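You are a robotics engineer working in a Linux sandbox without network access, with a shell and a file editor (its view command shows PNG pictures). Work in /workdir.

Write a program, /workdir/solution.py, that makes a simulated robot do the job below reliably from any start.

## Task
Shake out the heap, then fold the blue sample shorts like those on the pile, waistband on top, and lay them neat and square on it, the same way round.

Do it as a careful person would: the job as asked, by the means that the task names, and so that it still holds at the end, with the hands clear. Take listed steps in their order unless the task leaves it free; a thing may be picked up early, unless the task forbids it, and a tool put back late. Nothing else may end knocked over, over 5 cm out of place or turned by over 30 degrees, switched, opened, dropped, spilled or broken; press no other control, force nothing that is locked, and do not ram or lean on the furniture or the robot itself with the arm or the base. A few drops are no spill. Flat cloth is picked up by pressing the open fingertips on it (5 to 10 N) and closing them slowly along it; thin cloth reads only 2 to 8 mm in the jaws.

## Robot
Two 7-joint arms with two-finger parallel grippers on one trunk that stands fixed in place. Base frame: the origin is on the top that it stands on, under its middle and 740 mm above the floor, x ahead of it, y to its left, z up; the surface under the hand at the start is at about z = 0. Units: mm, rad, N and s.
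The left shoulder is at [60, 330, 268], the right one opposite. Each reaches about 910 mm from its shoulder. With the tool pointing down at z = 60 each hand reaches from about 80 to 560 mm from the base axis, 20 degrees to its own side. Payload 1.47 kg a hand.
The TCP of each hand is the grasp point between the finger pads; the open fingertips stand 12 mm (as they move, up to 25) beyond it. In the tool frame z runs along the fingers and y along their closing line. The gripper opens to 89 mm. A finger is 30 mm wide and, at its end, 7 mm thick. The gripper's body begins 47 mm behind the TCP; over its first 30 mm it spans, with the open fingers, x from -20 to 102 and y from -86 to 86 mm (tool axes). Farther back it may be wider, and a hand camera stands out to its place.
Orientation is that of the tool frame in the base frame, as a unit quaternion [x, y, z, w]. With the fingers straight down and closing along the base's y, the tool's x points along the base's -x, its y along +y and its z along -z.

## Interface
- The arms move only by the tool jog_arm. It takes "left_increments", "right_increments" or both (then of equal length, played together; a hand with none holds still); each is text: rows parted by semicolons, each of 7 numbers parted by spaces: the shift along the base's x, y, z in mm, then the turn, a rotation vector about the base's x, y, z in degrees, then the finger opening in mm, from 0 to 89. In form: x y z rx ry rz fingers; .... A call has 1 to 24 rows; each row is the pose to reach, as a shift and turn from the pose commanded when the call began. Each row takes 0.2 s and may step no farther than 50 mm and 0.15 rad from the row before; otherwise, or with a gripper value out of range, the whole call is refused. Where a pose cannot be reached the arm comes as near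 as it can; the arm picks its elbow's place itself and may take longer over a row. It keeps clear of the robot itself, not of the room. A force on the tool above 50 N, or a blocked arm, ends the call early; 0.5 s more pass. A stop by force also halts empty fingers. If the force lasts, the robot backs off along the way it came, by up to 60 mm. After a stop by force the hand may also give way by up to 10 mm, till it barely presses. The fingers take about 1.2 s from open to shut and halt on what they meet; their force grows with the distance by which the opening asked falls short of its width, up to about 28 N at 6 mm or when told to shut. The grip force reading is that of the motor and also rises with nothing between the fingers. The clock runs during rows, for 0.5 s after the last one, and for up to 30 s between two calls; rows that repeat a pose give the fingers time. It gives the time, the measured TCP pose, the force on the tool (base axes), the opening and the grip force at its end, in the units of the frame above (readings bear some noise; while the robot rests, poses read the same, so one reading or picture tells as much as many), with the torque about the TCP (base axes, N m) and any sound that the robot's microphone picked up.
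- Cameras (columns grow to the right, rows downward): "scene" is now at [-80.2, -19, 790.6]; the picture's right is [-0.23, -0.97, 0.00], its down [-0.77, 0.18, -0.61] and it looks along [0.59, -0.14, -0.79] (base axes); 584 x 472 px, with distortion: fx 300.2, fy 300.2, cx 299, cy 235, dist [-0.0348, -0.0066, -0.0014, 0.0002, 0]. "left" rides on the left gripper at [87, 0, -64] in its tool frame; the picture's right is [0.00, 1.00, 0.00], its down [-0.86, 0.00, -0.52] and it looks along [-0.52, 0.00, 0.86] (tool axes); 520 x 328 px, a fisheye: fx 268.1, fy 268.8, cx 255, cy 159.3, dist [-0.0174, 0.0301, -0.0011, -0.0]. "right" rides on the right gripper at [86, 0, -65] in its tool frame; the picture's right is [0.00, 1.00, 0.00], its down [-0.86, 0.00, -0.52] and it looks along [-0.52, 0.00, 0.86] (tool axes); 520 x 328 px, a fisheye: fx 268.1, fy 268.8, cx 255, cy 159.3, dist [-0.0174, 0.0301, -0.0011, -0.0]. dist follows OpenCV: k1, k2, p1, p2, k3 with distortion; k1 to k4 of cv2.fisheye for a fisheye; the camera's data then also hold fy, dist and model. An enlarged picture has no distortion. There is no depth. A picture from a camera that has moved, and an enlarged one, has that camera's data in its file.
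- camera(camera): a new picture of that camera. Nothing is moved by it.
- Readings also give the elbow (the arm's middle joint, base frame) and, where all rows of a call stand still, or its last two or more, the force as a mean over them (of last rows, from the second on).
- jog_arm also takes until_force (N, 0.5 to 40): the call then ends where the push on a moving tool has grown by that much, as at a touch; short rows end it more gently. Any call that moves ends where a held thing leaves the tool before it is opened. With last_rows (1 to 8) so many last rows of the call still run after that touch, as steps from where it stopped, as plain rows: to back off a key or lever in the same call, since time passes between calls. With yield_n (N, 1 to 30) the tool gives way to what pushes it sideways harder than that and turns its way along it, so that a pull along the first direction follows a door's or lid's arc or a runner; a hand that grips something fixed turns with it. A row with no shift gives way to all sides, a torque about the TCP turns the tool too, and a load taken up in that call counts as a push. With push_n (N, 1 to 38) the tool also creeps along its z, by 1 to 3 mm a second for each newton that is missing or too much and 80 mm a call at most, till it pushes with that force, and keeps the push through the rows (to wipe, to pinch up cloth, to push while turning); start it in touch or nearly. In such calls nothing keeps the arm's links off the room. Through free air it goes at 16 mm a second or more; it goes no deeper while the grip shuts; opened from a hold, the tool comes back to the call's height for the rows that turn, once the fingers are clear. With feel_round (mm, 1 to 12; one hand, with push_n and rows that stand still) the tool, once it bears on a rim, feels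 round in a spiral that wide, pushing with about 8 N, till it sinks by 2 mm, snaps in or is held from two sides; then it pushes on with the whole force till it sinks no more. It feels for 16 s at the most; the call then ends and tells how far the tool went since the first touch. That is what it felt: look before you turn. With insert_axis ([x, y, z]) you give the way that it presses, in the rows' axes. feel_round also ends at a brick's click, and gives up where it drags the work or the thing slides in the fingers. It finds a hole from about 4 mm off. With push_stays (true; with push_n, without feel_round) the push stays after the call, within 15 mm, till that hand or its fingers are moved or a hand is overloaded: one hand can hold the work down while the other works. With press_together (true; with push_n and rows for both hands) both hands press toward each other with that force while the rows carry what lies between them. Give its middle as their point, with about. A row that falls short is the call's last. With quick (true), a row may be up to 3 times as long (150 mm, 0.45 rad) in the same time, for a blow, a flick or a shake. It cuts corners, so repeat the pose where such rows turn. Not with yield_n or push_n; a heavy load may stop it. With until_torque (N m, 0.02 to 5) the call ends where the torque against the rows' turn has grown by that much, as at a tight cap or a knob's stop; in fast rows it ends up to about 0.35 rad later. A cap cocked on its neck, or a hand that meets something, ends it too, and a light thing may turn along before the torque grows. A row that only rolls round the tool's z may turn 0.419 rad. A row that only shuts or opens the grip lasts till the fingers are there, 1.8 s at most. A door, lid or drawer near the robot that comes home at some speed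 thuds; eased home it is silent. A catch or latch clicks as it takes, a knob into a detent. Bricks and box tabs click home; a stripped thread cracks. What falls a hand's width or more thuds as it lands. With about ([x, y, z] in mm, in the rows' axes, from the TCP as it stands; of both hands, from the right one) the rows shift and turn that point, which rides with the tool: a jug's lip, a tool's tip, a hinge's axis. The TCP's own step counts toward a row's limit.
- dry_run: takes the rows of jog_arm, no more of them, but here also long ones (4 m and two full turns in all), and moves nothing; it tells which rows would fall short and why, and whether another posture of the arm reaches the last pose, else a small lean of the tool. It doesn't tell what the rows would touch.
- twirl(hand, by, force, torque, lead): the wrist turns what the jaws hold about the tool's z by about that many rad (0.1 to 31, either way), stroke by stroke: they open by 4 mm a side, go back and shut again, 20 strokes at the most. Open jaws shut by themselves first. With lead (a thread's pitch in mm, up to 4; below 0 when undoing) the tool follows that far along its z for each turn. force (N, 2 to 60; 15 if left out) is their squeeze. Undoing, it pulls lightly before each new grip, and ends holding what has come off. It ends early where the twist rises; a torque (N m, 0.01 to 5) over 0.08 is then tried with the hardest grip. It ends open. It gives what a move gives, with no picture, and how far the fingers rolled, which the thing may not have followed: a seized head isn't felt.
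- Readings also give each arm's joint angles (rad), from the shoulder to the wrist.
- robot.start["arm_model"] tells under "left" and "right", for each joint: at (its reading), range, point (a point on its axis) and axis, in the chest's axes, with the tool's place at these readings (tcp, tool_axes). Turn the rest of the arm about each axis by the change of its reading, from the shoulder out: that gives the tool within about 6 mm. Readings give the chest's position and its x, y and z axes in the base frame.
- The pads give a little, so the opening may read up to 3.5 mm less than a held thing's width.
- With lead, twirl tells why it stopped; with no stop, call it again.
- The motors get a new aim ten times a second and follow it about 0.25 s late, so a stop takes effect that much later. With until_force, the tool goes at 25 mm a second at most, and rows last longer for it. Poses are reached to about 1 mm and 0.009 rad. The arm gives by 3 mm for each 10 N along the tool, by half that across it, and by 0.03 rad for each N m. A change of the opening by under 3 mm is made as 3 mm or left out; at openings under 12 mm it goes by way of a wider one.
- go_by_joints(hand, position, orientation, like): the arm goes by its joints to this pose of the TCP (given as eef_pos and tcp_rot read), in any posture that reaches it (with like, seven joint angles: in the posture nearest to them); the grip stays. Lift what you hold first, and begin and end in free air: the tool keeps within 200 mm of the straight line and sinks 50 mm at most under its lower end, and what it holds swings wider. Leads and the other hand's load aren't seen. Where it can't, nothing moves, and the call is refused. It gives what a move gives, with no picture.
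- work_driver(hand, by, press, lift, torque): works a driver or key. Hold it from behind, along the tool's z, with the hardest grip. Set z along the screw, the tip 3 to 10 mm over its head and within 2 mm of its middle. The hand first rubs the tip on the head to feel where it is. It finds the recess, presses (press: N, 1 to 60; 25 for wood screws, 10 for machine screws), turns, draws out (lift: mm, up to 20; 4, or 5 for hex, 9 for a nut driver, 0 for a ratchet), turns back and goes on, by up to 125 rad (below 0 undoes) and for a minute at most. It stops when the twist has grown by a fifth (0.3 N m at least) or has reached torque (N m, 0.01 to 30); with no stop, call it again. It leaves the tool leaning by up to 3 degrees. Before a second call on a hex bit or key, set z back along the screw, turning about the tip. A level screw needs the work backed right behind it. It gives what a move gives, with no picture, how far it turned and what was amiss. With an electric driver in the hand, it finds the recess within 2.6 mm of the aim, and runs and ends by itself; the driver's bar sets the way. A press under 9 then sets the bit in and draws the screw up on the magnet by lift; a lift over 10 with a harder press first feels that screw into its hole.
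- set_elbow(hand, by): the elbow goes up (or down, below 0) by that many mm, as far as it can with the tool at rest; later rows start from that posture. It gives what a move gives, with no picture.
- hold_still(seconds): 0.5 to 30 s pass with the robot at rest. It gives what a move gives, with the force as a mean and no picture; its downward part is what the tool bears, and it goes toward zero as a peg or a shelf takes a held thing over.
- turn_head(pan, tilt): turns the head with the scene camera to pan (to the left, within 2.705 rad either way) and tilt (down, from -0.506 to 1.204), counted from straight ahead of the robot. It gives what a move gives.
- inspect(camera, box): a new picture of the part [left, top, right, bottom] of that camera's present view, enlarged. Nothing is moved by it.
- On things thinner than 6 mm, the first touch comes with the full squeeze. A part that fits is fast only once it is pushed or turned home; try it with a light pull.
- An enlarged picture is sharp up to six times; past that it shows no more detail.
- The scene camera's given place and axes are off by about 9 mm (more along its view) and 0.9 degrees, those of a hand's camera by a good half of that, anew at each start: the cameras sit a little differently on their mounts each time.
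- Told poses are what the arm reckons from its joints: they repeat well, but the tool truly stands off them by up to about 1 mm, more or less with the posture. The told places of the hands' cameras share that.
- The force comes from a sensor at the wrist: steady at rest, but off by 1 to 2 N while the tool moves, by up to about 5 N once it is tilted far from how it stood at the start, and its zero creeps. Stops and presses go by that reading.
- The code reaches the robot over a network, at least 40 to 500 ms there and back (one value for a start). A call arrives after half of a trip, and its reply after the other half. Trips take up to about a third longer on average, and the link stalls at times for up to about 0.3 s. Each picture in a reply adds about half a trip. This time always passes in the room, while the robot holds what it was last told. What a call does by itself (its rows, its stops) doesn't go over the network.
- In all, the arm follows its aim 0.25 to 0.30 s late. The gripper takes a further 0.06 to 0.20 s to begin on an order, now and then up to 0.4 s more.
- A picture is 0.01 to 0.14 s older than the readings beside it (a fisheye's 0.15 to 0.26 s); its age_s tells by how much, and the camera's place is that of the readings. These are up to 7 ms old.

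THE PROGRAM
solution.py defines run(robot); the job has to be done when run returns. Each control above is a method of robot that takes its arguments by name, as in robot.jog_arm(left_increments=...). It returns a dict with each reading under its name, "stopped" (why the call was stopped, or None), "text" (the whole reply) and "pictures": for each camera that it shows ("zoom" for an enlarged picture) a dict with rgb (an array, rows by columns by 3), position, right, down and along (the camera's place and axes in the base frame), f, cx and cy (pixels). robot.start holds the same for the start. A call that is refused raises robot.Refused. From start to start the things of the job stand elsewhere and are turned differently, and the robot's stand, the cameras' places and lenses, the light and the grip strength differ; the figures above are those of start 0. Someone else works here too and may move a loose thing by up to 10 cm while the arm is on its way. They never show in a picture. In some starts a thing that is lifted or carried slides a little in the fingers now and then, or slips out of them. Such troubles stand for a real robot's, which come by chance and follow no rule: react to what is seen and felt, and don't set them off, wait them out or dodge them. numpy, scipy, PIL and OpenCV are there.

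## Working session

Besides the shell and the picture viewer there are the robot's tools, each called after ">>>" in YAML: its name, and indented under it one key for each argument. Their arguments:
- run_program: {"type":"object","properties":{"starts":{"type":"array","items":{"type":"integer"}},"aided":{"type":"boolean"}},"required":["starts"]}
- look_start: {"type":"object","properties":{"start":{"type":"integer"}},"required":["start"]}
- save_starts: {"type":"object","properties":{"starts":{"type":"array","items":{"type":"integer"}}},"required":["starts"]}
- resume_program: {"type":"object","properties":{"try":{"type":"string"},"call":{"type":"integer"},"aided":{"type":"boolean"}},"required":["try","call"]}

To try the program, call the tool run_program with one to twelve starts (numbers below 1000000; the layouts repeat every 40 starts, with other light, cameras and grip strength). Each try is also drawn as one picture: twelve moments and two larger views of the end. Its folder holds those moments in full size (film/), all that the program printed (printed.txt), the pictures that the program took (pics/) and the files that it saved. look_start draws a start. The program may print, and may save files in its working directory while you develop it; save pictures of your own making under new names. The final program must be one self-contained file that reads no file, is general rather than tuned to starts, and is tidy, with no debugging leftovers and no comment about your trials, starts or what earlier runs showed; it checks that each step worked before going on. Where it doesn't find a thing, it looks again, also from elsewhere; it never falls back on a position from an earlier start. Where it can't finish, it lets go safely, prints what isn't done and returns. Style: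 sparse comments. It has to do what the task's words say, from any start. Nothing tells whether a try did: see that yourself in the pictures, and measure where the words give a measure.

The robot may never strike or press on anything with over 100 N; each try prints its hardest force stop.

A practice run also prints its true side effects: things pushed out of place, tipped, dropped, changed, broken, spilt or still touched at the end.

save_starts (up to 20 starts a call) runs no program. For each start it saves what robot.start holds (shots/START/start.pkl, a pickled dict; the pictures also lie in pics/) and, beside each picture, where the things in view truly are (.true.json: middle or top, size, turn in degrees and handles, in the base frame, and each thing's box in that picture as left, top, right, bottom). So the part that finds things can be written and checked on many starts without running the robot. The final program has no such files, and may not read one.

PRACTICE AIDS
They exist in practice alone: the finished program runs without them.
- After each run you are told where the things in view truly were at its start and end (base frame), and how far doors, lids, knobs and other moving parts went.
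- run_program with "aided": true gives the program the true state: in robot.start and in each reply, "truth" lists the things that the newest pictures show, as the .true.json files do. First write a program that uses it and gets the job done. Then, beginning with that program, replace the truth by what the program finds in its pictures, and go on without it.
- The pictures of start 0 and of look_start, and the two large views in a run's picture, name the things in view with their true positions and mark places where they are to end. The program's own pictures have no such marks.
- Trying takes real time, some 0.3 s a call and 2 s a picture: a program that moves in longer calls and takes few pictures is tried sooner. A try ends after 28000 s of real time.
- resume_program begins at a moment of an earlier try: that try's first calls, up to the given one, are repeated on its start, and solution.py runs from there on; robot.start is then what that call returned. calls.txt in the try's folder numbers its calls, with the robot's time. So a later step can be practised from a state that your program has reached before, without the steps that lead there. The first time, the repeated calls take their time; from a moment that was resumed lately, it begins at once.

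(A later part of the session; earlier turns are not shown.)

```bash
cd /workdir && cat src/a_geom.py src/dev.py src/b_vision.py
```

```text
"""Shake out the blue shorts, fold them like those on the pile and lay them on it."""
from contextlib import suppress
from functools import partial
from itertools import permutations, takewhile

import cv2
import numpy as np
from scipy.ndimage import map_coordinates, maximum_filter1d, minimum_filter1d
from scipy.optimize import least_squares, minimize
from scipy.spatial.transform import Rotation as Rot

HANDS = ('left', 'right')
SIDES = (('left', 1), ('right', -1))
SIDE = dict(SIDES)
OTHER = {'left': 'right', 'right': 'left'}
SHOULDER = {'left': np.array([60., 330., 268.]), 'right': np.array([60., -330., 268.])}
UP = np.array([0., 0., 1.])


class Retry(Exception):
    """A step did not work; the garment has to be taken up again."""


class Missed(Retry):
    """A pinch came up empty; the garment still lies as it did."""


class Stuck(Exception):
    """The job cannot be finished."""


def unit(v):
    v = np.asarray(v, float)
    return v / (np.linalg.norm(v, axis=-1, keepdims=True) + 1e-9)


def at(p, z):
    return np.array([p[0], p[1], z], float)


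def gap(p, q):
    return float(np.hypot(p[0] - q[0], p[1] - q[1]))


def heading(v):
    return float(np.degrees(np.arctan2(v[1], v[0])))


def way(degrees):
    return np.array([np.cos(np.radians(degrees)), np.sin(np.radians(degrees)), 0.])


def wrap(angle, period=360):
    return (angle + period / 2) % period - period / 2


def bearing(hand, p):
    return heading(at(p, 0) - SHOULDER[hand])


class Frame:
    """A level frame on the table."""

    def __init__(self, origin, yaw):
        self.origin, self.yaw = at(origin, 0), float(yaw)
        self.x, self.y = way(yaw), way(yaw + 90)

    def point(self, x, y, z=0.):
        return self.origin + x * self.x + y * self.y + z * UP

    def world(self, xy, z=0.):
        return self.origin + np.asarray(xy, float) @ np.array([self.x, self.y]) + z * UP

    def local(self, p):
        return (np.asarray(p, float)[..., :2] - self.origin[:2]) @ np.array([self.x[:2], self.y[:2]]).T


import time as _time
np.set_printoptions(precision=0, suppress=True, linewidth=250)
_T0 = _time.time()
_N = [0]
_TRUTH = [None]
def log(*a):
    with open('log.txt', 'a') as f: print(*a, file=f)
def log_truth(r):
    for t in r.get('truth', []):
        if 'blue' in t['name']:
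            _TRUTH[0] = t
            log('   truth', 'open', t.get('lies_open'), 'top', t.get('top_z'), 'corners', np.array(t['own_corners']).astype(int).tolist(), 'neck', t.get('neck'))
def log_jog(a, goals):
    r = a.last
    for h, (p, q, w) in goals.items():
        f, l = a.stance(h)
        log(h[0], 't%.1f' % r['clock'], p, 'err', a.position(h) - p, 'face', round(f), l[:2], 'F', a.force(h), 'w', a.width(h), 'g', r[h + '_grip_force'],
            'q', ' '.join('%.1f' % v for v in r[h + '_joint angles']), 'el%d' % (a.table.local(r[h + '_elbow'])[1] - a.table.wall) if a.table else '', '%ds' % (_time.time() - _T0))
    ex = [l for l in r['text'].split('\n') if not l.startswith(('left_', 'right_', 'chest', 'head', 'clock', 'left joints', 'right joints', 'stops so', 'hardest', 'truth'))]
    if ex: log('   ', str(ex)[:300])
def held(arms):
    t = arms.last.get('truth') or []
    t = [x for x in t if 'blue' in x['name']] or [_TRUTH[0]]
    if not t[0]: return '??'
    c = np.array(t[0]['own_corners']); out = ''
    for h in HANDS:
        d = np.linalg.norm(c - arms.position(h), axis=1)
        out += 'HHWW'[np.argmin(d)] if d.min() < 60 else '-'
    return out
def to_map(shape, p):
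    S = shape.surface[::2, ::2]; d = np.linalg.norm(project(shape.cam, S) - project(shape.cam, np.array(p, float)), axis=-1)
    return MAP_XY[::2, ::2].reshape(-1, 2)[np.argmin(d)]
def snap_shape(shape, name, marks=(), arms=None, lines=()):
    hang = np.ptp(shape.surface[..., 2]) > 200
    S = cv2.resize(shape.surface.astype(np.float32), None, fx=2, fy=2)
    im = sample(shape.cam, shape.cam['rgb'], S)[..., ::-1]
    im = np.clip(im * 150 / max(60, np.percentile(im[im > 0], 80)), 0, 255).astype(np.uint8).copy()
    px = lambda p: (int(p[1] - MAP_LOW[1]), int(p[0] - MAP_LOW[0]))
    for p, b in zip(shape.edge, shape.band): cv2.circle(im, px(p), 2 if b else 0, (0, 255, 0) if b else (255, 255, 255), -1)
    for p in shape.waist: cv2.circle(im, px(p), 1, (0, 160, 0), -1)
    for p in marks: cv2.circle(im, px(p), 7, (0, 255, 255), 2)
    for l in lines: cv2.polylines(im, [np.array([px(p) for p in l])], True, (255, 255, 0), 1)
    t = _TRUTH[0]; text = name + ' area %.2f' % (shape.share)
    if t:
        for i, p in enumerate(t['own_corners']): cv2.circle(im, px(to_map(shape, p)), 5, (0, 0, 255) if i < 2 else (255, 0, 255), -1)
        text += ' x ' + ' '.join('%d' % ((np.array(p) - shape.surface[0, 0]) @ unit(np.cross(shape.surface[0, 0] - shape.surface[9, 0], shape.surface[0, 0] - shape.surface[0, 9]))) for p in t['own_corners']) if hang else ' open %.2f top %d' % (t['lies_open'], t['top_z'])
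    im = (im[60:860, 300:1100][:, ::-1] if hang else im[200:1000, 200:1000][::-1, ::-1]).copy()
    cv2.putText(im, text, (5, 75), 0, 1.2, (0, 255, 255), 3)
    if arms: cv2.putText(im, 'span %d %s w %.1f %.1f' % (arms.span(), held(arms), arms.width('left'), arms.width('right')), (5, 120), 0, 1.2, (0, 255, 255), 3)
    _N[0] += 1
    cv2.imwrite('v%02d_%s.jpg' % (_N[0], name), im)
    import pickle
    enc = lambda c: {**c, 'rgb': cv2.imencode('.png', c['rgb'])[1]}
    pickle.dump({'cam': enc(shape.cam), 'tiles': [enc(c) for c in shape.tiles], 'truth': t, 'surface': shape.surface[::4, ::4].astype(np.float32), 'mask': np.packbits(shape.mask)}, open('v%02d_%s.pkl' % (_N[0], name), 'wb'))

def save_job(job):
    import pickle
    pickle.dump({'fix': job.eye.fix, 'tint': job.eye.tint, 'told': job.eye.told, 'cam': job.cam0}, open('job.pkl', 'wb'))
def restore(robot, folder, fix=None):
    import pickle, json, glob, os
    job = Job(robot); job.arms.last = robot.hold_still(seconds=0.5); eye = job.eye = Eye.__new__(Eye); eye.robot = robot
    folder = '/workdir/runs/' + folder
    if fix is None:
        d = pickle.load(open(folder + '/job.pkl', 'rb')); eye.fix, eye.tint, eye.told, cam = d['fix'], d['tint'], d['told'], d['cam']
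    else:
        def load(p):
            c = {k: (np.array(v) if isinstance(v, list) else v) for k, v in json.load(open(p[:-4] + '.json')).items()}; c['rgb'] = cv2.imread(p)[:, :, ::-1]; return c
        fs = sorted(glob.glob(folder + '/pics/*scene.png')); eye.told = load(fs[1]); eye.tint = table_colour(eye.told)
        eye.fix = np.array([*np.radians(np.array(fix[:3]) / 10), *fix[3:]]); cam = remounted(load(fs[2]), eye.fix)
    eye.whole = lambda: cam; job.survey(); del eye.whole
    job.arms.opening = {h: 0 if job.arms.width(h) < 15 else job.arms.width(h) for h in HANDS}
    return job
def photo(job, name, points=None, margin=40):
    cam = job.eye.close_up(np.array(points), margin) if points is not None else job.eye.whole()
    _N[0] += 1
    cv2.imwrite('v%02d_%s.jpg' % (_N[0], name), cam['rgb'][..., ::-1])
_CALLS = [0]; _LIMIT = [330]; _STOP = []; _V = [0]
class Counted:
    def __init__(self, robot): self._r = robot
    def __getattr__(self, name):
        v = getattr(self._r, name)
        if name in ('start', 'Refused'): return v
        def call(**k):
            _CALLS[0] += 1
            return v(**k)
        return call


def snap_packet(job, shape, name='end'):
    pile = job.pile; g = np.stack(np.mgrid[-190:190:0.6, -190:190:0.6], -1)[::-1, ::-1].transpose(1, 0, 2)
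    S = pile.world(g, 53); im = sample(shape.cam, shape.cam['rgb'], S)[::-1, :, ::-1]
    im = np.clip(im * 170 / np.percentile(im, 85), 0, 255).astype(np.uint8).copy()
    px = lambda q: (int((190 - q[0]) / 0.6), int((190 + q[1]) / 0.6))
    cv2.polylines(im, [np.array([px(q) for q in FOLDED])], True, (255, 255, 0), 1)
    for q in pile.local(shape.edge): cv2.circle(im, px(q), 0, (255, 255, 255), -1)
    for q in pile.local(shape.waist)[::3]: cv2.circle(im, px(q), 1, (0, 200, 0), -1)
    xy = pile.local(shape.cells); t = _TRUTH[0]; text = 'box %s %s' % (xy.min(0), xy.max(0))
    log('end', text)
    if t:
        for q in pile.local(t['corners']): cv2.circle(im, px(q), 4, (0, 255, 255), -1)
        for i, q in enumerate(pile.local(t['own_corners'])): cv2.circle(im, px(q), 4, (0, 0, 255) if i < 2 else (255, 0, 255), -1)
        text += ' top %d' % t['top_z']
        f = lambda k: np.round(np.column_stack([pile.local(t[k]), np.array(t[k])[:, 2]])).astype(int).tolist()
        log('end true corners', f('corners'), 'own', f('own_corners'), 'neck', pile.local(t['neck']), 'top', t['top_z'], 'open', t['lies_open'])
    cv2.putText(im, text, (5, 50), 0, 0.8, (0, 255, 255), 2)
    _N[0] += 1
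    cv2.imwrite('v%02d_%s.jpg' % (_N[0], name), im)
    import pickle
    enc = lambda c: {**c, 'rgb': cv2.imencode('.png', c['rgb'])[1]}
    pickle.dump({'cam': enc(shape.cam), 'tiles': [enc(c) for c in shape.tiles], 'truth': t, 'surface': shape.surface[::4, ::4].astype(np.float32), 'mask': np.packbits(shape.mask), 'pile': (pile.origin, pile.yaw)}, open('v%02d_%s.pkl' % (_N[0], name), 'wb'))
def hand_photo(job, hand, name):
    r = job.robot.camera(camera=hand); _N[0] += 1
    cv2.imwrite('v%02d_%s.jpg' % (_N[0], name), r['pictures'][hand]['rgb'][..., ::-1])
def snap_half(job, frame, name='half', shape=None):
    shape = shape or job.lying()
    frame, misfit = fit_outline(shape.mask, HALF, frames_over(shape.mask, HALF, frame.yaw + np.arange(-30, 31, 5)))
    g = np.stack(np.mgrid[-50:450:0.9, -60:320:0.9], -1)
    im = sample(shape.cam, shape.cam['rgb'], frame.world(g, 10))[::-1, ::-1, ::-1]
    im = np.clip(im * 170 / np.percentile(im, 85), 0, 255).astype(np.uint8).copy()
    px = lambda q: (int((320 - q[1]) / 0.9), int((450 - q[0]) / 0.9))
    cv2.polylines(im, [np.array([px(q) for q in HALF])], True, (255, 255, 0), 1)
    t = _TRUTH[0]; text = 'fit %.1f' % misfit
    if t:
        for i, q in enumerate(frame.local(t['own_corners'])): cv2.circle(im, px(q), 4, (0, 0, 255) if i < 2 else (255, 0, 255), -1)
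        text += ' top %d' % t['top_z']
        log('half', text, np.round(np.column_stack([frame.local(t['own_corners']), np.array(t['own_corners'])[:, 2]])).astype(int).tolist())
    cv2.putText(im, text, (5, 45), 0, 0.8, (0, 255, 255), 2)
    _N[0] += 1
    cv2.imwrite('v%02d_%s.jpg' % (_N[0], name), im)
    import pickle
    enc = lambda c: {**c, 'rgb': cv2.imencode('.png', c['rgb'])[1]}
    pickle.dump({'cam': enc(shape.cam), 'tiles': [enc(c) for c in shape.tiles], 'truth': t, 'surface': shape.surface[::4, ::4].astype(np.float32), 'mask': np.packbits(shape.mask), 'frame': (frame.origin, frame.yaw)}, open('v%02d_%s.pkl' % (_N[0], name), 'wb'))
    return shape, frame

def snap_hang(job):
    arms = job.arms; hands = arms.shut()
    if len(hands) == 2: place = arms.middle()
    else:
        p = arms.position(hands[0]); place = Frame(p, heading(p - job.eye.told['position']))
    depth, y = np.mgrid[-80:620:1., 350:-350:-1.][..., None]
    surface = place.origin + y * place.y + (arms.position(hands[0])[2] - depth) * UP
    cam = job.eye.close_up(surface[::20, ::20].reshape(-1, 3))
    im = sample(cam, cam['rgb'], surface)[..., ::-1]
    im = np.pad(np.clip(im * 150 / max(60, np.percentile(im[im > 0], 60)), 0, 255).astype(np.uint8), ((40, 60), (50, 50), (0, 0)))
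    t = _TRUTH[0]; text = held(arms) + (' %d' % arms.span() if len(hands) == 2 else '')
    if t:
        d = arms.position(hands[0])[2] - np.array(t['own_corners'])[:, 2]; text += ' ' + ' '.join('%d' % v for v in d)
    log('HANG', text)
    cv2.putText(im, text, (55, 85), 0, 1.2, (0, 255, 255), 3)
    _N[0] += 1
    cv2.imwrite('v%02d_hang.jpg' % _N[0], im)

def save_views(job, holder, views, tip):
    import pickle
    enc = lambda c: {**c, 'rgb': cv2.imencode('.png', c['rgb'])[1]}
    _N[0] += 1; top = job.arms.position(holder)
    pickle.dump({'views': [(enc(c), t) for c, t in views], 'top': top, 'holder': holder, 'tip': tip, 'tint': job.eye.tint, 'hand_tints': job.eye.hand_tints}, open('v%02d_tip.pkl' % _N[0], 'wb'))
    if tip is None or not _TRUTH[0]: return tip
    cs = [np.array(t['own_corners']) for _, t in views if t]; c = cs[-1]; k = np.argmin(c[:, 2])
    log('TIP', holder, 'L', round(top[2] - tip[2]), 'est-true', 'HHWW'[k], tip - c[k], 'second', 'HHWW'[np.argsort(c[:, 2])[1]], c[np.argsort(c[:, 2])[1]] - c[k], 'motion', [(q[k] - c[k]).round().astype(int).tolist() for q in cs[:-1]])
    if 'aid' in _STOP and top[2] - c[k, 2] > 470 and np.linalg.norm(tip - c[k]) > 60: log('AIDED'); return c[k]
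    return tip


# ---------------------------------------------------------------- seeing

CELL, FINE = 2.0, 0.8
AXES = ('right', 'down', 'along')
GAZES = ((-0.3, 0.98), (-0.65, 0.95), (0.25, 0.98))
MAP_LOW = np.array([-200., -700.])
MAP_XY = np.stack(np.mgrid[:560, :650], -1) * CELL + MAP_LOW


def project(cam, points):
    d = np.asarray(points, float) - cam['position']
    x, y, z = (d @ cam[axis] for axis in AXES)
    k = cam.get('dist')
    if cam.get('model') == 'fisheye':
        r = np.hypot(x, y) + 1e-9
        t = np.arctan2(r, z)
        bent = t * np.polyval([*k[3::-1], 1], t * t) / r
        a, b, seen = x * bent, y * bent, t < 1.3
    else:
        a, b = x / np.maximum(z, 1), y / np.maximum(z, 1)
        r2 = a * a + b * b
        seen = (z > 1) & (r2 < 3)
        if k is not None:
            g = 1 + r2 * (k[0] + r2 * (k[1] + r2 * k[4]))
            a, b = (a * g + 2 * k[2] * a * b + k[3] * (r2 + 2 * a * a),
                    b * g + 2 * k[3] * a * b + k[2] * (r2 + 2 * b * b))
    uv = np.stack([cam['f'] * a + cam['cx'], cam.get('fy', cam['f']) * b + cam['cy']], -1)
    return np.where(seen[..., None], uv, -1e4)


def sample(cam, image, points, outside=0.):
    """The image's values at a 2-d array of points in space."""
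    uv = project(cam, points).astype(np.float32)
    return cv2.remap(image.astype(np.float32), uv[..., 0], uv[..., 1], cv2.INTER_LINEAR,
                     borderValue=(outside,) * 4)


def from_above(cam, mask, z):
    return sample(cam, mask, np.dstack([MAP_XY, np.full(MAP_XY.shape[:2], z)])) > 0.5


def carve(points, cam, mask, slack):
    """Those of the points that lie within slack mm of the mask's cone of sight."""
    uv = project(cam, points)
    away = map_coordinates(cv2.distanceTransform((~mask).astype(np.uint8), cv2.DIST_L2, 5), uv.T[::-1], order=1, cval=1e4)
    return points[away * np.linalg.norm(points - cam['position'], axis=1) / cam['f'] < slack]


def remounted(cam, fix):
    """The camera turned by fix[:3] (rad) and shifted by fix[3:]."""
    turn = Rot.from_rotvec(fix[:3])
    axes = {axis: turn.apply(np.array(cam[axis], float)) for axis in AXES}
    return {**cam, **axes, 'position': cam['position'] + fix[3:]}


def chroma(cam):
    rgb = cv2.GaussianBlur(cam['rgb'].astype(np.float32), (0, 0), 1.0) + 3
    return np.log(rgb[..., [0, 2]] / rgb[..., [1]])


def table_colour(cam):
    near = np.stack(np.mgrid[-50:400:5, -250:200:5, 0:1], -1)[:, :, 0]
    values = sample(cam, chroma(cam), near, np.nan).reshape(-1, 2)
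< truncated lines 305-340 >
...):
    """Distance to the mask's edge in mm, positive inside."""
    inside, outside = (cv2.distanceTransform(m.astype(np.uint8), cv2.DIST_L2, 5) for m in (mask, ~mask))
    return (inside - outside - np.where(mask, 0.5, -0.5)) * CELL


def lookup(image, points, cell=CELL):
    ij = (np.asarray(points)[..., :2] - MAP_LOW) / cell
    return map_coordinates(image, ij.reshape(-1, 2).T, float, order=1, mode='nearest').reshape(ij.shape[:-1])


def finger_offset(cam, position, rotation, width):
    """How far, in pixels, the dark fingertips lie from where the camera's data put them."""
    def fingers(back, grow):
        image = np.zeros(cam['rgb'].shape[:2], np.uint8)
        for side in (-1, 1):
            box = [(x, side * y, z) for x in (-15 - grow, 15 + grow) for z in (back, 12 + grow)
                   for y in (width / 2 - grow, width / 2 + 7 + grow)]
            uv = project(cam, position + rotation.apply(box))
            cv2.fillConvexPoly(image, cv2.convexHull((uv * 16).astype(np.int32)), 1, shift=4)
        return image > 0

    inside = fingers(-8, 0)
    around = fingers(0, 4) & ~fingers(-30, 0)
    if not inside.any() or not around.any():
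        return None
    kernel = (around / around.sum() - inside / inside.sum()).astype(np.float32)
    rows, cols = np.nonzero(kernel)
    top, left = rows.min(), cols.min()
    grey = cv2.GaussianBlur(cam['rgb'].max(-1).astype(np.float32), (0, 0), 1)
    light = np.clip(grey / np.percentile(grey, 2), 1.5, 3)
    score = cv2.matchTemplate(light, kernel[top:rows.max() + 1, left:cols.max() + 1], cv2.TM_CCORR)
    row, col = np.unravel_index(np.argmax(score), score.shape)
    return np.array([col - left, row - top], float) if score[row, col] > 0.6 else None


def mount_error(sightings):
    """The turn and shift of the head camera that best explain where known points were seen."""
    def misfit(fix):
        errors = [(project(remounted(cam, fix), p) - uv) * np.linalg.norm(p - cam['position']) / cam['f']
                  for cam, p, uv in sightings]
        return np.concatenate([*errors, fix[:3] / 0.016, fix[3:] / 9])

    fix = np.zeros(6)
    for loss in ('soft_l1', 'cauchy'):
        fix = least_squares(misfit, fix, loss=loss, f_scale=2, x_scale=[0.01] * 3 + [10] * 3).x
    return fix


class Table(Frame):
    """Origin at the far right corner, x along the far edge, y toward the wall behind."""

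    def __init__(self, top):
        edge = outline(top)

        def fit(yaw):
            xy = Frame((0, 0), yaw).local(edge)
            low = np.percentile(xy, 3, axis=0)
            return (np.abs(xy - low) < 3).sum(), yaw, low

        _, yaw, low = max(map(fit, np.arange(60, 165, 0.5)), key=lambda found: found[0])
        super().__init__(Frame((0, 0), yaw).world(low), yaw)
        self.wall = self.local(edge)[:, 1].max()


# Outline of folded shorts seen from above: x toward the side seams, y toward the waistband.
FOLDED = np.array([(-124, -109), (97, -109), (113, -82), (124, 46), (108, 48), (108, 57), (41, 59),
                   (28, 81), (28, 113), (-127, 113)], float)

# Outlines of the shorts halved and open: x from the waistband down the legs, y from the centre seam.
HALF = np.array([(0, 0), (0, 150), (222, 219), (375, 255), (400, 55), (240, 0)], float)
WHOLE = np.vstack([HALF[1:], HALF[-2:0:-1] * [1, -1]])
OPEN_AREA = 147000.


def along_polygon(corners, step=6):
    ends = np.roll(corners, -1, 0)
    return np.concatenate([np.linspace(a, b, max(1, int(gap(a, b) / step)), endpoint=False)
                           for a, b in zip(corners, ends)])


def fit_outline(mask, corners, frames, hidden=None):
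    """The frame, near the best of those given, in which the mask matches the polygon, and the misfit in mm."""
    depth = np.minimum(np.abs(depth_map(mask)), 25)
    if hidden is not None:
        depth[depth_map(hidden) > -8] = 6
    edge = along_polygon(corners)

    def misfit(pose):
        return float(lookup(depth, Frame(pose[:2], pose[2]).world(edge)).mean())

    pose = min((np.array([*f.origin[:2], f.yaw]) for f in frames), key=misfit)
    best = minimize(misfit, pose, method='Nelder-Mead',
                    options={'initial_simplex': np.vstack([pose, pose + np.diag([8, 8, 4])])})
    return Frame(best.x[:2], best.x[2]), best.fun


def frames_over(mask, corners, yaws):
    """Frames that put the polygon's middle on that of the mask."""
    middle, own = MAP_XY[mask].mean(0), MAP_XY[polygon_mask(corners)].mean(0)
    return [Frame(middle - Frame((0, 0), yaw).world(own)[:2], yaw) for yaw in yaws]


class Stitches:
    """The cloth's surface at FINE mm a pixel, for finding the thin dark lines of its seams."""

    def __init__(self, tiles, surface, mask):
        low, high = np.argwhere(mask).min(0), np.argwhere(mask).max(0) + 1

        def refined(image):
            part = image[low[0]:high[0], low[1]:high[1]].astype(np.float32)
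            return cv2.resize(part, None, fx=CELL / FINE, fy=CELL / FINE)

        points, self.inside = refined(surface), refined(depth_map(mask) > 3)
        self.corner = MAP_LOW + low * CELL - (CELL - FINE) / 2
        self.grey, best = np.zeros((2, *self.inside.shape), np.float32)
        for cam in tiles:
            grey = np.log(cam['rgb'].sum(-1, dtype=np.float32) + 10)
            value = sample(cam, grey - cv2.GaussianBlur(grey, (0, 0), 12), points)
            uv = project(cam, points)
            border = np.minimum(uv, grey.shape[::-1] - uv).min(-1)
            self.grey, best = np.where(border > best, value, self.grey), np.maximum(border, best)

    def lines(self, frame, low, size):
        """Over a rectangle of the frame: how dark the lines along its y are, and how steep the shading across them."""
        offset = (frame.point(*low)[:2] - self.corner) / FINE
        warp = np.column_stack([frame.y[:2], frame.x[:2], offset])[::-1]
        grey, inside = (cv2.warpAffine(image, warp, (int(size[1] / FINE), int(size[0] / FINE)),
                                       flags=cv2.INTER_LINEAR | cv2.WARP_INVERSE_MAP)
                        for image in (self.grey, self.inside))
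        grey = cv2.GaussianBlur(grey, (0, 0), sigmaX=6 / FINE, sigmaY=1)
        before, after = np.roll(grey, 3, 0), np.roll(grey, -3, 0)
        return np.clip(np.minimum(before, after) - grey, 0, 0.05) * inside, np.abs(after - before)

    def waistband(self):
        """Points of the waistband's edge, told by a single seam beside a double one, and their outward ways."""
        size = np.hypot(*self.grey.shape) * FINE
        middle = self.corner + np.array(self.grey.shape) * FINE / 2
        points, outward = [], []
        for yaw in range(0, 180, 10):
            frame = Frame(middle, yaw)
            dip, slope = (image[:, ::5] for image in self.lines(frame, (-size / 2,) * 2, (size,) * 2))
            wide = maximum_filter1d(dip, 3, axis=0)
            for scale in np.outer((1, -1), (0.72, 0.86, 1, 1.15)).ravel():
                second, between, single, behind = (round(mm * scale / FINE) for mm in (6, 13.5, 21, -11))
                seams = np.minimum.reduce([dip / 1.5, np.roll(wide, second, 0), 1.3 * np.roll(wide, single, 0)])
                clutter = (0.15 * np.maximum(np.roll(slope, between, 0), np.roll(slope, behind, 0))
                           + 0.5 * np.roll(wide, between, 0))
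                found = np.argwhere(seams - clutter > 0.008) * [FINE, 5 * FINE] - size / 2
                points.append(frame.world(found - [34 * scale, 0])[:, :2])
                outward.append(np.tile(-np.sign(scale) * frame.x[:2], (len(found), 1)))
        return np.vstack(points), np.vstack(outward)

    def centre_seam(self, frame):
        """The frame shifted along its y and turned so that its x runs on the centre seam, or None."""
        best = (0.006, None)
        for turn in range(-16, 17, 2):
            across = Frame(frame.origin, frame.yaw + turn + 90)
            dip = self.lines(across, (-50, -150), (100, 100))[0]
            dip = np.minimum(*(half.mean(1) for half in np.array_split(dip, 2, axis=1)))
            if dip.max() > best[0]:
                best = dip.max(), Frame(across.point(np.argmax(dip) * FINE - 50, 0), frame.yaw + turn)
        log('seam', round(best[0], 4), best[1] and frame.local(best[1].origin))  # DEV
        return best[1]


class Shape:
    """The blue cloth on a surface, which is given as the point in space for each map cell."""

    def __init__(self, mask, surface, tiles):
        self.mask, self.cells, self.edge = mask, MAP_XY[mask], outline(mask)
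        self.share = len(self.cells) * CELL ** 2 / OPEN_AREA
        round_ = disc(36).astype(np.float32)
        kernels = (round_, *(round_ * (np.indices(round_.shape) - len(round_) // 2)))
        fill, *pull = (lookup(cv2.filter2D(mask.astype(np.float32), -1, (k / round_.sum()).astype(np.float32)),
                              self.edge) for k in kernels)
        self.fill, self.inward = fill, unit(np.column_stack(pull))
        self.corners = np.nonzero((fill == minimum_filter1d(fill, 31, mode='wrap')) & (fill < 0.43))[0]
        self.stitches = Stitches(tiles, surface, mask)
        self.waist, outward = self.stitches.waistband()
        near = [np.linalg.norm(self.edge[:, None] - self.waist - gape * outward, axis=-1) < 17 for gape in (0, 16)]
        self.band = ((near[0] | near[1]) & (self.inward @ outward.T < -0.3)).sum(1) >= 7
        self.surface, self.tiles = surface, tiles  # DEV

    def corner(self, near, reach=45):
        """The sharpest place on the outline within reach of a point."""
        distance = np.linalg.norm(self.edge - near[:2], axis=1)
        if distance.min() > reach:
            raise Retry('a corner is not where it should be')
        return self.edge[np.argmin(self.fill + distance / 1000 + (distance > reach))]

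    def crossing(self, frame, y):
        """The least x at which the cloth lies on a line of the frame."""
        xs = np.arange(-60., 100.)
        return xs[np.argmax(lookup(self.mask, frame.world(np.column_stack([xs, np.full(len(xs), y)]))) > 0.5)]

    def waistband(self, expected):
        """The two corners, anticlockwise, between which the outline is the waistband, or None.

        Less evidence will do on that part of the outline where it is expected."""
        count, best = len(self.edge), (0, None)
        for ends in map(list, permutations(self.corners, 2)):
            stretch = (ends[0] + np.arange((ends[1] - ends[0]) % count)) % count
            length, banded, dull = gap(*self.edge[ends]), self.band[stretch].mean(), self.fill[ends]
            bulge = Frame(self.edge[ends[0]], heading(np.diff(self.edge[ends], axis=0)[0])).local(self.edge[stretch])[:, 1]
            likely = expected[ends].all() and banded > 0.12 and np.ptp(bulge) < 75
            sure = banded > 0.6 and dull.max() < 0.385 and np.ptp(bulge) < 45
            if 215 < length < 330 and len(stretch) * CELL < 1.25 * length and (likely or sure):
                score = len(stretch) * banded + 200 * (0.86 - dull.sum())
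                best = max(best, (score, ends), key=lambda found: found[0])
        return best[1] and self.edge[best[1]]

    def inner_hems(self, frame, joint=None):
        """The inner hem corners of the left and the right leg; twice the same point if the legs meet at y = joint."""
        x, y = frame.local(self.edge).T
        notch = np.nonzero((x > 170) & (np.abs(y) < 60))[0]
        if not len(notch):
            raise Retry('the legs do not lie flat')
        crotch = notch[np.argmin(x[notch])]
        walks = ((crotch + side * np.arange(100)) % len(x) for side in (1, -1))
        hems = np.array([walk[np.argmax(x[walk] - side * y[walk])] for walk, side in zip(walks, (1, -1))])
        if self.fill[crotch] > 0.57 and x[hems].min() - x[crotch] > 30:
            return self.edge[hems]
        if joint is None:
            raise Retry('one leg lies over the other')
        hem = notch[np.argmin(np.abs(y[notch] - joint))]
        return self.edge[[hem, hem]]


class Eye:
    """The head camera, corrected by where it sees the robot's own fingers."""

    def __init__(self, robot):
        self.robot, self.fix, self.sightings, self.told = robot, np.zeros(6), [], None
        self.turn(*GAZES[0])
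        self.tint = table_colour(self.told)

    def turn(self, pan, tilt):
        self.robot.turn_head(pan=pan, tilt=tilt)
        before, self.told = self.told, self.robot.camera(camera='scene')['pictures']['scene']
        if before:
            old, new = (np.array([cam[axis] for axis in AXES]) for cam in (before, self.told))
            self.fix = (self.fix.reshape(2, 3) @ old.T @ new).ravel()

    def whole(self):
        return remounted(self.robot.camera(camera='scene')['pictures']['scene'], self.fix)

    def close_up(self, points, margin=0):
        uv = project(remounted(self.told, self.fix), points)
        size = np.array(self.told['rgb'].shape[1::-1]) - 1
        low = np.clip(uv.min(0) - margin, 0, size - 40)
        high = np.clip(uv.max(0) + margin, low + 40, size)
        reply = self.robot.inspect(camera='scene', box=[int(v) for v in (*low, *high)])
        log_truth(reply)  # DEV
        return remounted(reply['pictures']['zoom'], self.fix)

    def tiles(self, points, zoom=4.5):
        """Close-ups that between them show the points."""
        cam = remounted(self.told, self.fix)
        uv = project(cam, points)
        low, size = uv.min(0), np.ptp(uv, axis=0) + 1
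        counts = np.ceil(size * zoom / cam['rgb'].shape[1::-1])
        tile = ((uv - low) / size * counts).astype(int)
        return [self.close_up(points[(tile == t).all(1)], 5) for t in np.unique(tile, axis=0)]

    def shape(self, surface, allowed, thickness=0):
        """The blue cloth within the allowed part of the map, or None."""
        cam = self.close_up(surface[::10, ::10][allowed[::10, ::10]])
        blue = colours(cam, self.tint)[0]
        for lift in {-thickness / 2, thickness / 2}:
            allowed = allowed & (sample(cam, blue, surface + lift * UP) > 0.5)
        mask = largest(allowed)
        if mask.sum() * CELL ** 2 < 0.06 * OPEN_AREA:
            return None
        Shape.cam = cam  # DEV
        return Shape(mask, surface, self.tiles(surface[mask][::20]))

    def sight_fingers(self, position, rotation, width):
        across, down = self.told['right'], self.told['down']
        cam = self.close_up([position - 110 * across - 90 * down, position + 110 * across + 90 * down])
        offset = finger_offset(cam, position, rotation, width)
        if offset is not None:
            tips = position + rotation.apply([0, 0, 6])
            self.sightings.append((cam, tips, project(cam, tips) + offset))

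    def calibrate(self):
        self.fix = mount_error(self.sightings)
        self.hand_tints = {hand: table_colour(self.from_hand(hand)) for hand in HANDS}

    def from_hand(self, hand):
        reply = self.robot.camera(camera=hand)
        log_truth(reply)  # DEV
        return reply['pictures'][hand]
```

```bash
cd /workdir && cat src/c_motion.py src/d_room.py
```

```text
# ---------------------------------------------------------------- moving

UPPER_ARM, FOREARM, TOOL, WRIST_OFFSET = 297.7, 351.2, 247., 76.
WRIST_RANGE = (215., 615.)
WALL_CLEARANCE = 142.
EXTRA_LEANS = np.arange(-60, 61, 1.5)
PARKED = {'left': np.array([450., 420., 380.]), 'right': np.array([640., -440., 380.])}
OPEN = 89
MAX_TWIST = 160
# Balls (x, y, z in the tool frame, radius) that fill the gripper, its camera and the wrist.
HAND_BALLS = np.array([(0, 45, -70, 34), (0, -45, -70, 34), (85, 0, -80, 30), (75, 0, -125, 40), (0, 0, -150, 50),
                       (0, 0, -235, 50)], float)


def tool_rotation(face, lean):
    """Fingers down with the hand camera toward face, then tipped by the level vector lean (degrees)."""
    upright = Rot.from_matrix(np.column_stack([way(face), way(face - 90), -UP]))
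    return Rot.from_rotvec(np.cross(lean, UP), degrees=True) * upright


def easy_face(hand, p, ridge):
    """Of the two faces that pinch up a ridge with this heading, the one that twists the wrist less."""
    return bearing(hand, p) + wrap(ridge - bearing(hand, p), 180)


def line_faces(holds):
    """Faces for the first of these two-handed holds, along the hands' line, that suit all of them."""
    lines = np.array([heading(hold['left'] - hold['right']) for hold in holds])

    def twist(hand, flip):
        angles = np.unwrap(lines + flip - [bearing(hand, hold[hand]) for hold in holds], period=360)
        return np.abs(angles - angles[0] + wrap(angles[0])).max()

    flips = [(0, 0), (180, 180), (0, 180)] + [(180, 0)] * (gap(*holds[0].values()) > 260)
    best = min(flips, key=lambda pair: max(map(twist, HANDS, pair)))
    log('twists', [round(twist(h, f)) for h, f in zip(HANDS, best)])  # DEV
    return {hand: lines[0] + flip for hand, flip in zip(HANDS, best)}


def level(x, span, z):
    return {hand: (x, side * span / 2, z) for hand, side in SIDES}


def lean_apart(points, extra=0):
    """For two hands close together: the leans that keep their wrists apart."""
    line = at(points['right'] - points['left'], 0)
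    return {hand: side * unit(line) * (extra + max(0, 250 - np.linalg.norm(line)) / 6) for hand, side in SIDES}


def from_side(hand, p, opening):
    """The waypoint for a hand that reaches in from its own side, with its camera underneath."""
    return p, 90 * SIDE[hand], 70 * way(-90 * SIDE[hand]), opening


def arm_shape(hand, p, leans):
    """The wrist as seen from the shoulder and the place of the raised elbow, for each lean."""
    tilt = np.radians(np.linalg.norm(leans, axis=-1, keepdims=True))
    pointing = np.sin(tilt) * unit(leans) - np.cos(tilt) * UP
    flange = p - TOOL * pointing - SHOULDER[hand]
    wrist = flange - WRIST_OFFSET * unit(np.cross(pointing, np.cross(UP, flange)))
    length = np.linalg.norm(wrist, axis=-1, keepdims=True)
    bend = np.clip((UPPER_ARM ** 2 + length ** 2 - FOREARM ** 2) / (2 * UPPER_ARM * length), -1, 1)
    rise = np.arcsin(wrist[..., 2:] / length) + np.arccos(bend)
    elbow = np.cos(rise) * unit(wrist * [1, 1, 0]) + np.sin(rise) * UP
    return wrist, SHOULDER[hand] + UPPER_ARM * elbow


def arms_apart(poses):
    """The free distance between the two arms at {hand: (position, face, lean)}."""
    balls = []
    for hand, (p, face, lean) in poses.items():
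        wrist, elbow = arm_shape(hand, p, lean)
        balls.append(np.vstack([p + tool_rotation(face, lean).apply(HAND_BALLS[:, :3]),
                                np.linspace(SHOULDER[hand] + wrist, elbow, 5)]))
    radii = np.append(HAND_BALLS[:, 3], [50] * 5)
    return (np.linalg.norm(balls[0][:, None] - balls[1], axis=-1) - radii[:, None] - radii).min()


class Arms:
    """Both hands, moved through waypoints (position, face, lean, opening); None keeps a value."""

    def __init__(self, robot):
        self.robot, self.last, self.table = robot, robot.start, None
        self.opening = {hand: OPEN for hand in HANDS}

    def position(self, hand):
        return np.array(self.last[hand + '_eef_pos'], float)

    def rotation(self, hand):
        return Rot.from_quat(self.last[hand + '_tcp_rot'])

    def force(self, hand):
        return np.array(self.last[hand + '_contact_force'], float)

    def width(self, hand):
        return self.last[hand + '_width']

    def stance(self, hand):
        x, _, z = self.rotation(hand).as_matrix().T
        lean = unit(at(z, 0)) * np.degrees(np.arccos(np.clip(-z[2], -1, 1)))
        return heading(Rot.from_rotvec(np.cross(UP, lean), degrees=True).apply(x)), lean

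    def leans(self, hand, p, lean=0., along=None):
        """Leans round the wished one, and by how many mm each overstretches the arm or nears the wall."""
        p = np.asarray(p, float)[..., None, :]
        out = unit((p - SHOULDER[hand]) * [1, 1, 0])
        leans = lean + EXTRA_LEANS[:, None] * (out if along is None else way(along))
        wrist, elbow = arm_shape(hand, p, leans)
        length = np.linalg.norm(wrist, axis=-1)
        excess = (np.abs(length - np.clip(length, *WRIST_RANGE)) + np.maximum(0, 130 - (wrist * out).sum(-1))
                  + np.maximum(0, WALL_CLEARANCE - self.clearance(elbow)) / 2)
        return leans, excess + np.maximum(0, np.linalg.norm(leans, axis=-1) - max(55, np.linalg.norm(lean))) * 10

    def clearance(self, elbow):
        return self.table.wall - self.table.local(elbow)[..., 1] if self.table else np.inf

    def fit_lean(self, hand, p, lean=0., along=None):
        leans, excess = self.leans(hand, p, lean, along)
        return leans[np.argmin(excess + 0.2 * np.abs(EXTRA_LEANS))]

    def strain(self, hand, p):
        """The lean in degrees that places need, with a surcharge next to the robot's own parts."""
        parts = ((SHOULDER[hand], 190 - p[..., 2] / 15), (SHOULDER[OTHER[hand]], 280), (np.zeros(3), 190))
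        near = sum(np.maximum(0, room - np.linalg.norm((p - part)[..., :2], axis=-1)) for part, room in parts)
        near += np.maximum(0, 160 - p[..., 0])
        return near + np.min(6 * self.leans(hand, p)[1] + np.abs(EXTRA_LEANS), axis=-1)

    def jog(self, paths, **options):
        """Plays rows (position, rotation, opening); False if the arms did not get through them."""
        for first in range(0, len(next(iter(paths.values()))), 24):
            rows = {}
            for hand, path in paths.items():
                origin, back = self.position(hand), self.rotation(hand).inv()
                part = path[first:first + 24]
                rows[hand + '_increments'] = ';'.join(
                    ' '.join(f'{v:.2f}' for v in (*(p - origin), *(q * back).as_rotvec(degrees=True), w))
                    for p, q, w in part)
                self.opening[hand] = part[-1][2]
            self.last = self.robot.jog_arm(**rows, **options)
            log_jog(self, {h: path[first:first + 24][-1] for h, path in paths.items()})  # DEV
            if self.last['stopped'] or 'out of reach' in self.last['text']:
                return False
        return True

    def move(self, routes, step=45, hold=0, **options):
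        """Moves the hands together through their waypoints, by step mm a row; False if the way is not free."""
        quick = step > 48
        poses = {h: (self.position(h), *self.stance(h)) for h in HANDS}
        nearest = min(0, arms_apart(poses) - 5)
        now = {h: (self.position(h), *self.stance(h), self.opening[h]) for h in routes}
        paths = {h: [(now[h][0], self.rotation(h), now[h][3])] for h in routes}
        least = {h: min(WALL_CLEARANCE - 24, self.clearance(arm_shape(h, now[h][0], now[h][2])[1]) - 5) for h in routes}
        for leg in zip(*routes.values()):
            goal = {}
            for h, waypoint in zip(routes, leg):
                p, face, lean, w = (old if new is None else new for old, new in zip(now[h], waypoint))
                out = bearing(h, now[h][0])
                now[h] = (now[h][0], out + wrap(now[h][1] - out), *now[h][2:])
                out += wrap(bearing(h, p) - out)
                goal[h] = (np.array(p, float), out + wrap(face - out), self.fit_lean(h, p, lean), w)
            count = 1 + int(max(max(np.linalg.norm(goal[h][0] - now[h][0]) / step, abs(goal[h][1] - now[h][1]) / 44)
                                for h in routes) - 0.01)
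            for t in np.arange(1, count + 1) / count:
                steps = {}
                for h in routes:
                    p, face, lean = (a + (b - a) * t for a, b in zip(now[h][:3], goal[h][:3]))
                    lean = self.fit_lean(h, p, lean)
                    if self.clearance(arm_shape(h, p, lean)[1]) < least[h]:
                        log('BLOCKED wall', h, p)  # DEV
                        return False
                    poses[h] = p, face, lean
                    turned = tool_rotation(face, lean)
                    steps[h] = p - paths[h][-1][0], (turned * paths[h][-1][1].inv()).as_rotvec()
                if arms_apart(poses) < nearest:
                    log('BLOCKED arms', round(arms_apart(poses)), poses)  # DEV
                    return False
                parts = 1 + int(max(np.linalg.norm(turn) for _, turn in steps.values()) / (0.4 if quick else 0.135))
                for h, (shift, turn) in steps.items():
                    p, q, _ = paths[h][-1]
                    paths[h] += [(p + shift * u, Rot.from_rotvec(turn * u) * q, goal[h][3])
                                 for u in np.arange(1, parts + 1) / parts]
            now = goal
        if quick:
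            options['quick'] = True
        return self.jog({h: path[1:] + path[-1:] * hold for h, path in paths.items()}, **options)

    def unwind(self, hand, p):
        """Goes by the joints to an upright pose with the elbow on top and the wrist mid-range."""
        out = bearing(hand, p)
        swing = np.radians(out) * (1 if hand == 'right' else -1)
        self.last = self.robot.go_by_joints(
            hand=hand, position=[float(v) for v in p], like=[swing, 0, 0, 1.7, 0, 1.2, 0],
            orientation=[float(v) for v in tool_rotation(out, np.zeros(3)).as_quat()])

    def park(self, hands=HANDS):
        def go(movers):
            return self.move({h: [(at(self.position(h), max(190, self.position(h)[2])), None, None, None),
                                  (PARKED[h], bearing(h, PARKED[h]), 0, OPEN)] for h in movers}, step=120, hold=1)

        if not go(hands):
            for hand in hands * 2:
                go([hand])
        for hand in hands:
            if abs(self.last[hand + '_joint angles'][2]) > 0.7 and self.position(hand)[2] > 150:
                self.unwind(hand, PARKED[hand])

    def span(self):
        return gap(self.position('left'), self.position('right'))

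    def across(self, place, stations, leans=None, **options):
        """Carries with both hands through stations {hand: (x, y, z)}, the grips turning with their line."""
        def polar(left, right, near):
            return np.array([*(left + right) / 2, gap(left, right), near + wrap(heading(left - right) - near),
                             left[2] - right[2]])

        first = last = polar(*map(self.position, HANDS), 0)
        routes = {hand: [] for hand in HANDS}
        for station, lean in zip(stations, leans or [0] * len(stations)):
            goal = polar(*(place.point(*station[hand]) for hand in HANDS), last[4])
            for *middle, span, line, rise in np.linspace(last, goal, 2 + int(abs(goal[4] - last[4]) / 25))[1:]:
                points = {hand: middle + side * (span * way(line) + rise * UP) / 2 for hand, side in SIDES}
                faces = {}
                for hand, p in points.items():
                    before, after = bearing(hand, self.position(hand)), bearing(hand, p)
                    twist = wrap(self.stance(hand)[0] - before) + line - first[4] - wrap(after - before)
                    faces[hand] = after + np.clip(twist, -MAX_TWIST, MAX_TWIST)
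                for hand, pose in self.side_by_side(points, faces, lean).items():
                    routes[hand].append((*pose, 0))
            last = goal
        self.carry(routes, **options)

    def side_by_side(self, points, faces, lean):
        """Poses for both hands, leaning apart as far as they have to."""
        for extra in range(0, 25, 4):
            poses = {h: (p, faces[h], self.fit_lean(h, p, lean + lean_apart(points, extra)[h])) for h, p in points.items()}
            if arms_apart(poses) > 14:
                break
        return poses

    def come_down(self, spots):
        """Brings each hand's fingertips just over its spot (position, face, opening)."""
        routes, apart = {}, lean_apart({hand: spots.get(hand, [self.position(hand)])[0] for hand in HANDS})
        for hand, (p, face, opening) in spots.items():
            lean = self.fit_lean(hand, p + 30 * UP, (len(spots) - 1) * (apart[hand] @ way(face)) * way(face), face)
            routes[hand] = [(p + z * UP, face, lean, opening) for z in (150, 70, 30 if opening else 38)]
        if not (self.move({hand: route[:2] for hand, route in routes.items()}, step=100, hold=1)
                and self.move({hand: route[2:] for hand, route in routes.items()}, step=20)):
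            raise Missed('a hand did not get to the cloth')

    def pinch(self, spots):
        """Presses the open fingertips on the cloth and closes them slowly along it."""
        self.come_down(spots)
        widest = max(self.opening[hand] for hand in spots)
        widths = [widest] * 3 + list(np.arange(widest, 15, -7)) + [0] * 2
        self.press({hand: np.minimum(widths, self.opening[hand]) for hand in spots})
        loose = [hand for hand in spots if self.holds(hand) and self.last[hand + '_grip_force'] < 15]
        if loose:
            self.press({hand: [self.width(hand) + 3.2, 0, 0] for hand in loose})
        if not all(map(self.holds, spots)):
            raise Missed('a pinch came up empty')

    def press(self, openings):
        self.jog({h: [(self.position(h), self.rotation(h), w) for w in widths] for h, widths in openings.items()}, push_n=7)

    def slide(self, hand, p, face, shift):
        """Presses the shut fingers on the cloth and draws it over the table."""
        self.come_down({hand: (p, face, 0)})
        steps = [0] * 4 + list(np.linspace(0, 1, 2 + int(np.linalg.norm(shift) / 12))) + [1]
        self.jog({hand: [(self.position(hand) + t * shift, self.rotation(hand), 0) for t in steps]}, push_n=5)
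        self.park([hand])

    def holds(self, hand):
        return self.opening[hand] == 0 and self.width(hand) > 0.6

    def check_hold(self, hands):
        if not all(map(self.holds, hands)):
            raise Retry('the cloth slipped out of the fingers')

    def carry(self, routes, **options):
        done = self.move(routes, **options)
        self.check_hold(routes)
        if not done and 'until_force' not in options:
            raise Retry('the hands did not get where they should')

    def shut(self):
        return [hand for hand in HANDS if self.opening[hand] == 0]

    def lift(self, z, step=45):
        self.carry({hand: [(at(self.position(hand), z), None, None, 0)] for hand in self.shut()}, step=step)

    def middle(self):
        """The frame under the two hands, with its y toward the left one."""
        left, right = map(self.position, HANDS)
        return Frame((left + right) / 2, heading(left - right) - 90)

    def set_opening(self, hand, opening):
        self.jog({hand: [(self.position(hand), self.rotation(hand), opening)]})

    def shake(self, ease=0):
        """Shakes up and down and to and fro; the hands pump toward each other and end that much closer."""
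        hands = self.shut()
        place = self.middle() if len(hands) == 2 else Frame((0, 0), bearing(hands[0], self.position(hands[0])) + 90)
        swings = [(-45, 0.6, -80), (45, 0.15, 0), (-45, 0.6, -80), (45, 0.15, 0), (0, 0.6, -80)] + [(0, 0.5, 0)] * 3
        self.jog({h: [(self.position(h) + place.point(x, -side * y * ease, z) - place.origin, self.rotation(h), 0)
                      for x, y, z in swings] for h, side in SIDES if h in hands}, quick=True)
        self.check_hold(hands)

    def widen(self, extra, **options):
        shift = extra / 2 * self.middle().y
        self.carry({h: [(self.position(h) + side * shift, None, None, 0)] for h, side in SIDES}, step=10, **options)

    def stretch(self, span):
        """Draws the hands apart to the span, or till the cloth is taut."""
        if span > self.span() + 10:
            self.widen(span - self.span(), until_force=5)
            if self.last['stopped']:
                self.widen(-7)

    def let_go(self, hands, drift=0):
        self.jog({h: [(self.position(h) + t * drift, self.rotation(h), 50) for t in (0, 0.3, 0.65, 1)[:1 + 3 * np.any(drift)]]
                  for h in hands})
        self.park(hands)


# ---------------------------------------------------------------- choosing places

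PILE_TOP = 38.
LOW = 33            # height of the hands when they put cloth down
BOARD = np.array([(-140, -130), (140, -130), (140, 130), (-140, 130)], float)


def crowding(left, right):
    """A cost for how near the two forearms come, seen from above, with the hands at these places."""
    back, higher = np.array([0, 70, 140, 210, 300, 390]), np.array([0, 0, 0, 0, 30, 30])
    arms = [p[..., None, :] + back[:, None] * unit(SHOULDER[hand][:2] - p)[..., None, :]
            for hand, p in zip(HANDS, (left, right))]
    distance = np.linalg.norm(arms[0][..., None, :] - arms[1][..., None, :, :], axis=-1)
    least = (distance + higher + higher[:, None]).min((-1, -2))
    return np.maximum(0, 175 - least) ** 2 / 30 + np.maximum(0, 130 - least) ** 2


def crowding_parked(hand, points):
    places = {hand: points, OTHER[hand]: PARKED[OTHER[hand]][:2]}
    return crowding(places['left'], places['right'])


def scatter(corners):
    """Points spread evenly over a polygon."""
    return MAP_XY[::18, ::18][polygon_mask(corners)[::18, ::18]]


class Room:
    """Where on the table there is space, and how hard each hand has to lean to get there."""
    STEP = 40

    def __init__(self, arms, bare, pile):
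        self.arms, self.efforts = arms, {}
        xy = arms.table.local(MAP_XY)
        top = (xy > 0).all(-1) & (xy[..., 1] < arms.table.wall)
        self.top = depth_map(top)
        self.view = (self.top > -40) & (MAP_XY[..., 0] > 30) & (np.abs(MAP_XY[..., 1] + 60) < 500)
        self.bare = depth_map(top & self.view & bare & ~polygon_mask(pile.world(BOARD)))
        self.pile = depth_map(polygon_mask(pile.world(FOLDED)))
        self.even = np.maximum(self.bare, self.pile - 10)
        self.ground = PILE_TOP * np.clip(1 + self.pile / 45, 0, 1)

    def effort(self, hand, z, points):
        z = 50 * round(z / 50)
        if (hand, z) not in self.efforts:
            stride = int(self.STEP / CELL)
            grid = MAP_XY[::stride, ::stride]
            self.efforts[hand, z] = self.arms.strain(hand, np.dstack([grid, np.full(grid.shape[:2], z)]))
        return lookup(self.efforts[hand, z], points, self.STEP)

    def on_ground(self, xy, z=0.):
        return at(xy, lookup(self.ground, at(xy, 0)) + z)

    def raised(self, place, station):
        """The station, higher by the pile's height where a hand is near the pile."""
        return {hand: (x, y, z + PILE_TOP * np.clip(lookup(self.pile, place.point(x, y)) / 30 + 3.3, 0, 1))
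                for hand, (x, y, z) in station.items()}

    def off_edges(self, spots, ways):
        """The spots, moved along their ways to where the ground is even, and how far they moved."""
        shift = 12 * np.argmin([self.edge_cost(spots + 12 * k * ways, 30) + 8 * k for k in range(5)], 0)
        return spots + shift[:, None] * ways, shift

    def edge_cost(self, points, margin):
        return np.maximum(0, margin - lookup(self.even, points)) ** 2 / 15 + 15 * (lookup(self.pile, points) > 0)

    def pinch_cost(self, hand, points, margin=30):
        return self.edge_cost(points, margin) + self.effort(hand, 0, points) ** 2 / 15

    def lone_cost(self, hand, points):
        return self.pinch_cost(hand, points) + crowding_parked(hand, points)

    def pair_cost(self, left, right, margin=30):
        return self.pinch_cost('left', left, margin) + self.pinch_cost('right', right, margin) + crowding(left, right)

    def cost(self, origins, yaw, cloth=(), pairs=(), grips=(), holds=(), under=(), bare=(), beyond=()):
        def spots(xy):
            return origins + Frame((0, 0), yaw).world(xy[:2])[:2]

        total = np.zeros(origins.shape[:-1])
        if len(cloth):
            points = np.array([spots(xy) for xy in cloth])
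            overhang = np.clip(0.5 - lookup(self.top, points) / 50, 0, 1).mean(0)
            total += (60 * overhang) ** 2 + (400 * np.maximum(0, overhang - 0.08)) ** 2
            total += 60 * (lookup(self.bare, points) < 0).mean(0)
        for xy in under:
            total += np.maximum(0, 180 - lookup(self.top, spots(xy))) / 3 + 10 * (lookup(self.bare, spots(xy)) < 100)
        for xy in bare:
            total += np.clip(25 - lookup(self.bare, spots(xy)), 0, 70) ** 2 / 30
        for xy in beyond:
            total += np.maximum(0, lookup(self.top, spots(xy))) ** 2 / 10
        for pair in pairs:
            a, b = map(spots, pair)
            wish = np.minimum(self.pair_cost(a, b, 55), self.pair_cost(b, a, 55))
            total += np.minimum(wish, 12 * np.sqrt(wish))
        if len(grips):
            total += self.pair_cost(*map(spots, grips), 45)
        for station in holds:
            if len(station) == 2:
                total += crowding(*(spots(station[hand]) for hand in HANDS))
            for hand, (*xy, z) in station.items():
                effort = self.effort(hand, z, spots(xy))
                if len(station) == 1:
                    total += crowding_parked(hand, spots(xy))
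                if z <= LOW:
                    total += np.maximum(0, 20 - lookup(self.top, spots(xy))) ** 2 / 5
                total += effort ** 2 / 100 + np.maximum(0, effort - 40) ** 2 / 3
        return total

    def arrange(self, options, near=None):
        """Picks among (tag, yaw, surcharge, needs) the cheapest, and its frame.

        needs lists, in that frame: points of lying cloth; points to be pinched next, by either hand (pairs) or by
        left and right (grips); stations {hand: (x, y, z)} on the way (holds); and points that should be well
        inside the table (under), on its bare top (bare) or off it (beyond)."""
        origins = np.stack(np.mgrid[130:800:15, -500:150:15], -1).astype(float)
        best = (np.inf,)
        for tag, yaw, surcharge, needs in options:
            total = self.cost(origins, yaw, **needs) + surcharge
            if near:
                total += np.linalg.norm(origins - near, axis=-1) / 20
            if total.min() < best[0]:
                best = total.min(), tag, Frame(origins.reshape(-1, 2)[np.argmin(total)], yaw)
        log('arrange', round(best[0]), str(best[1])[:3], best[2].origin, best[2].yaw)  # DEV
        return best[1:]
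```

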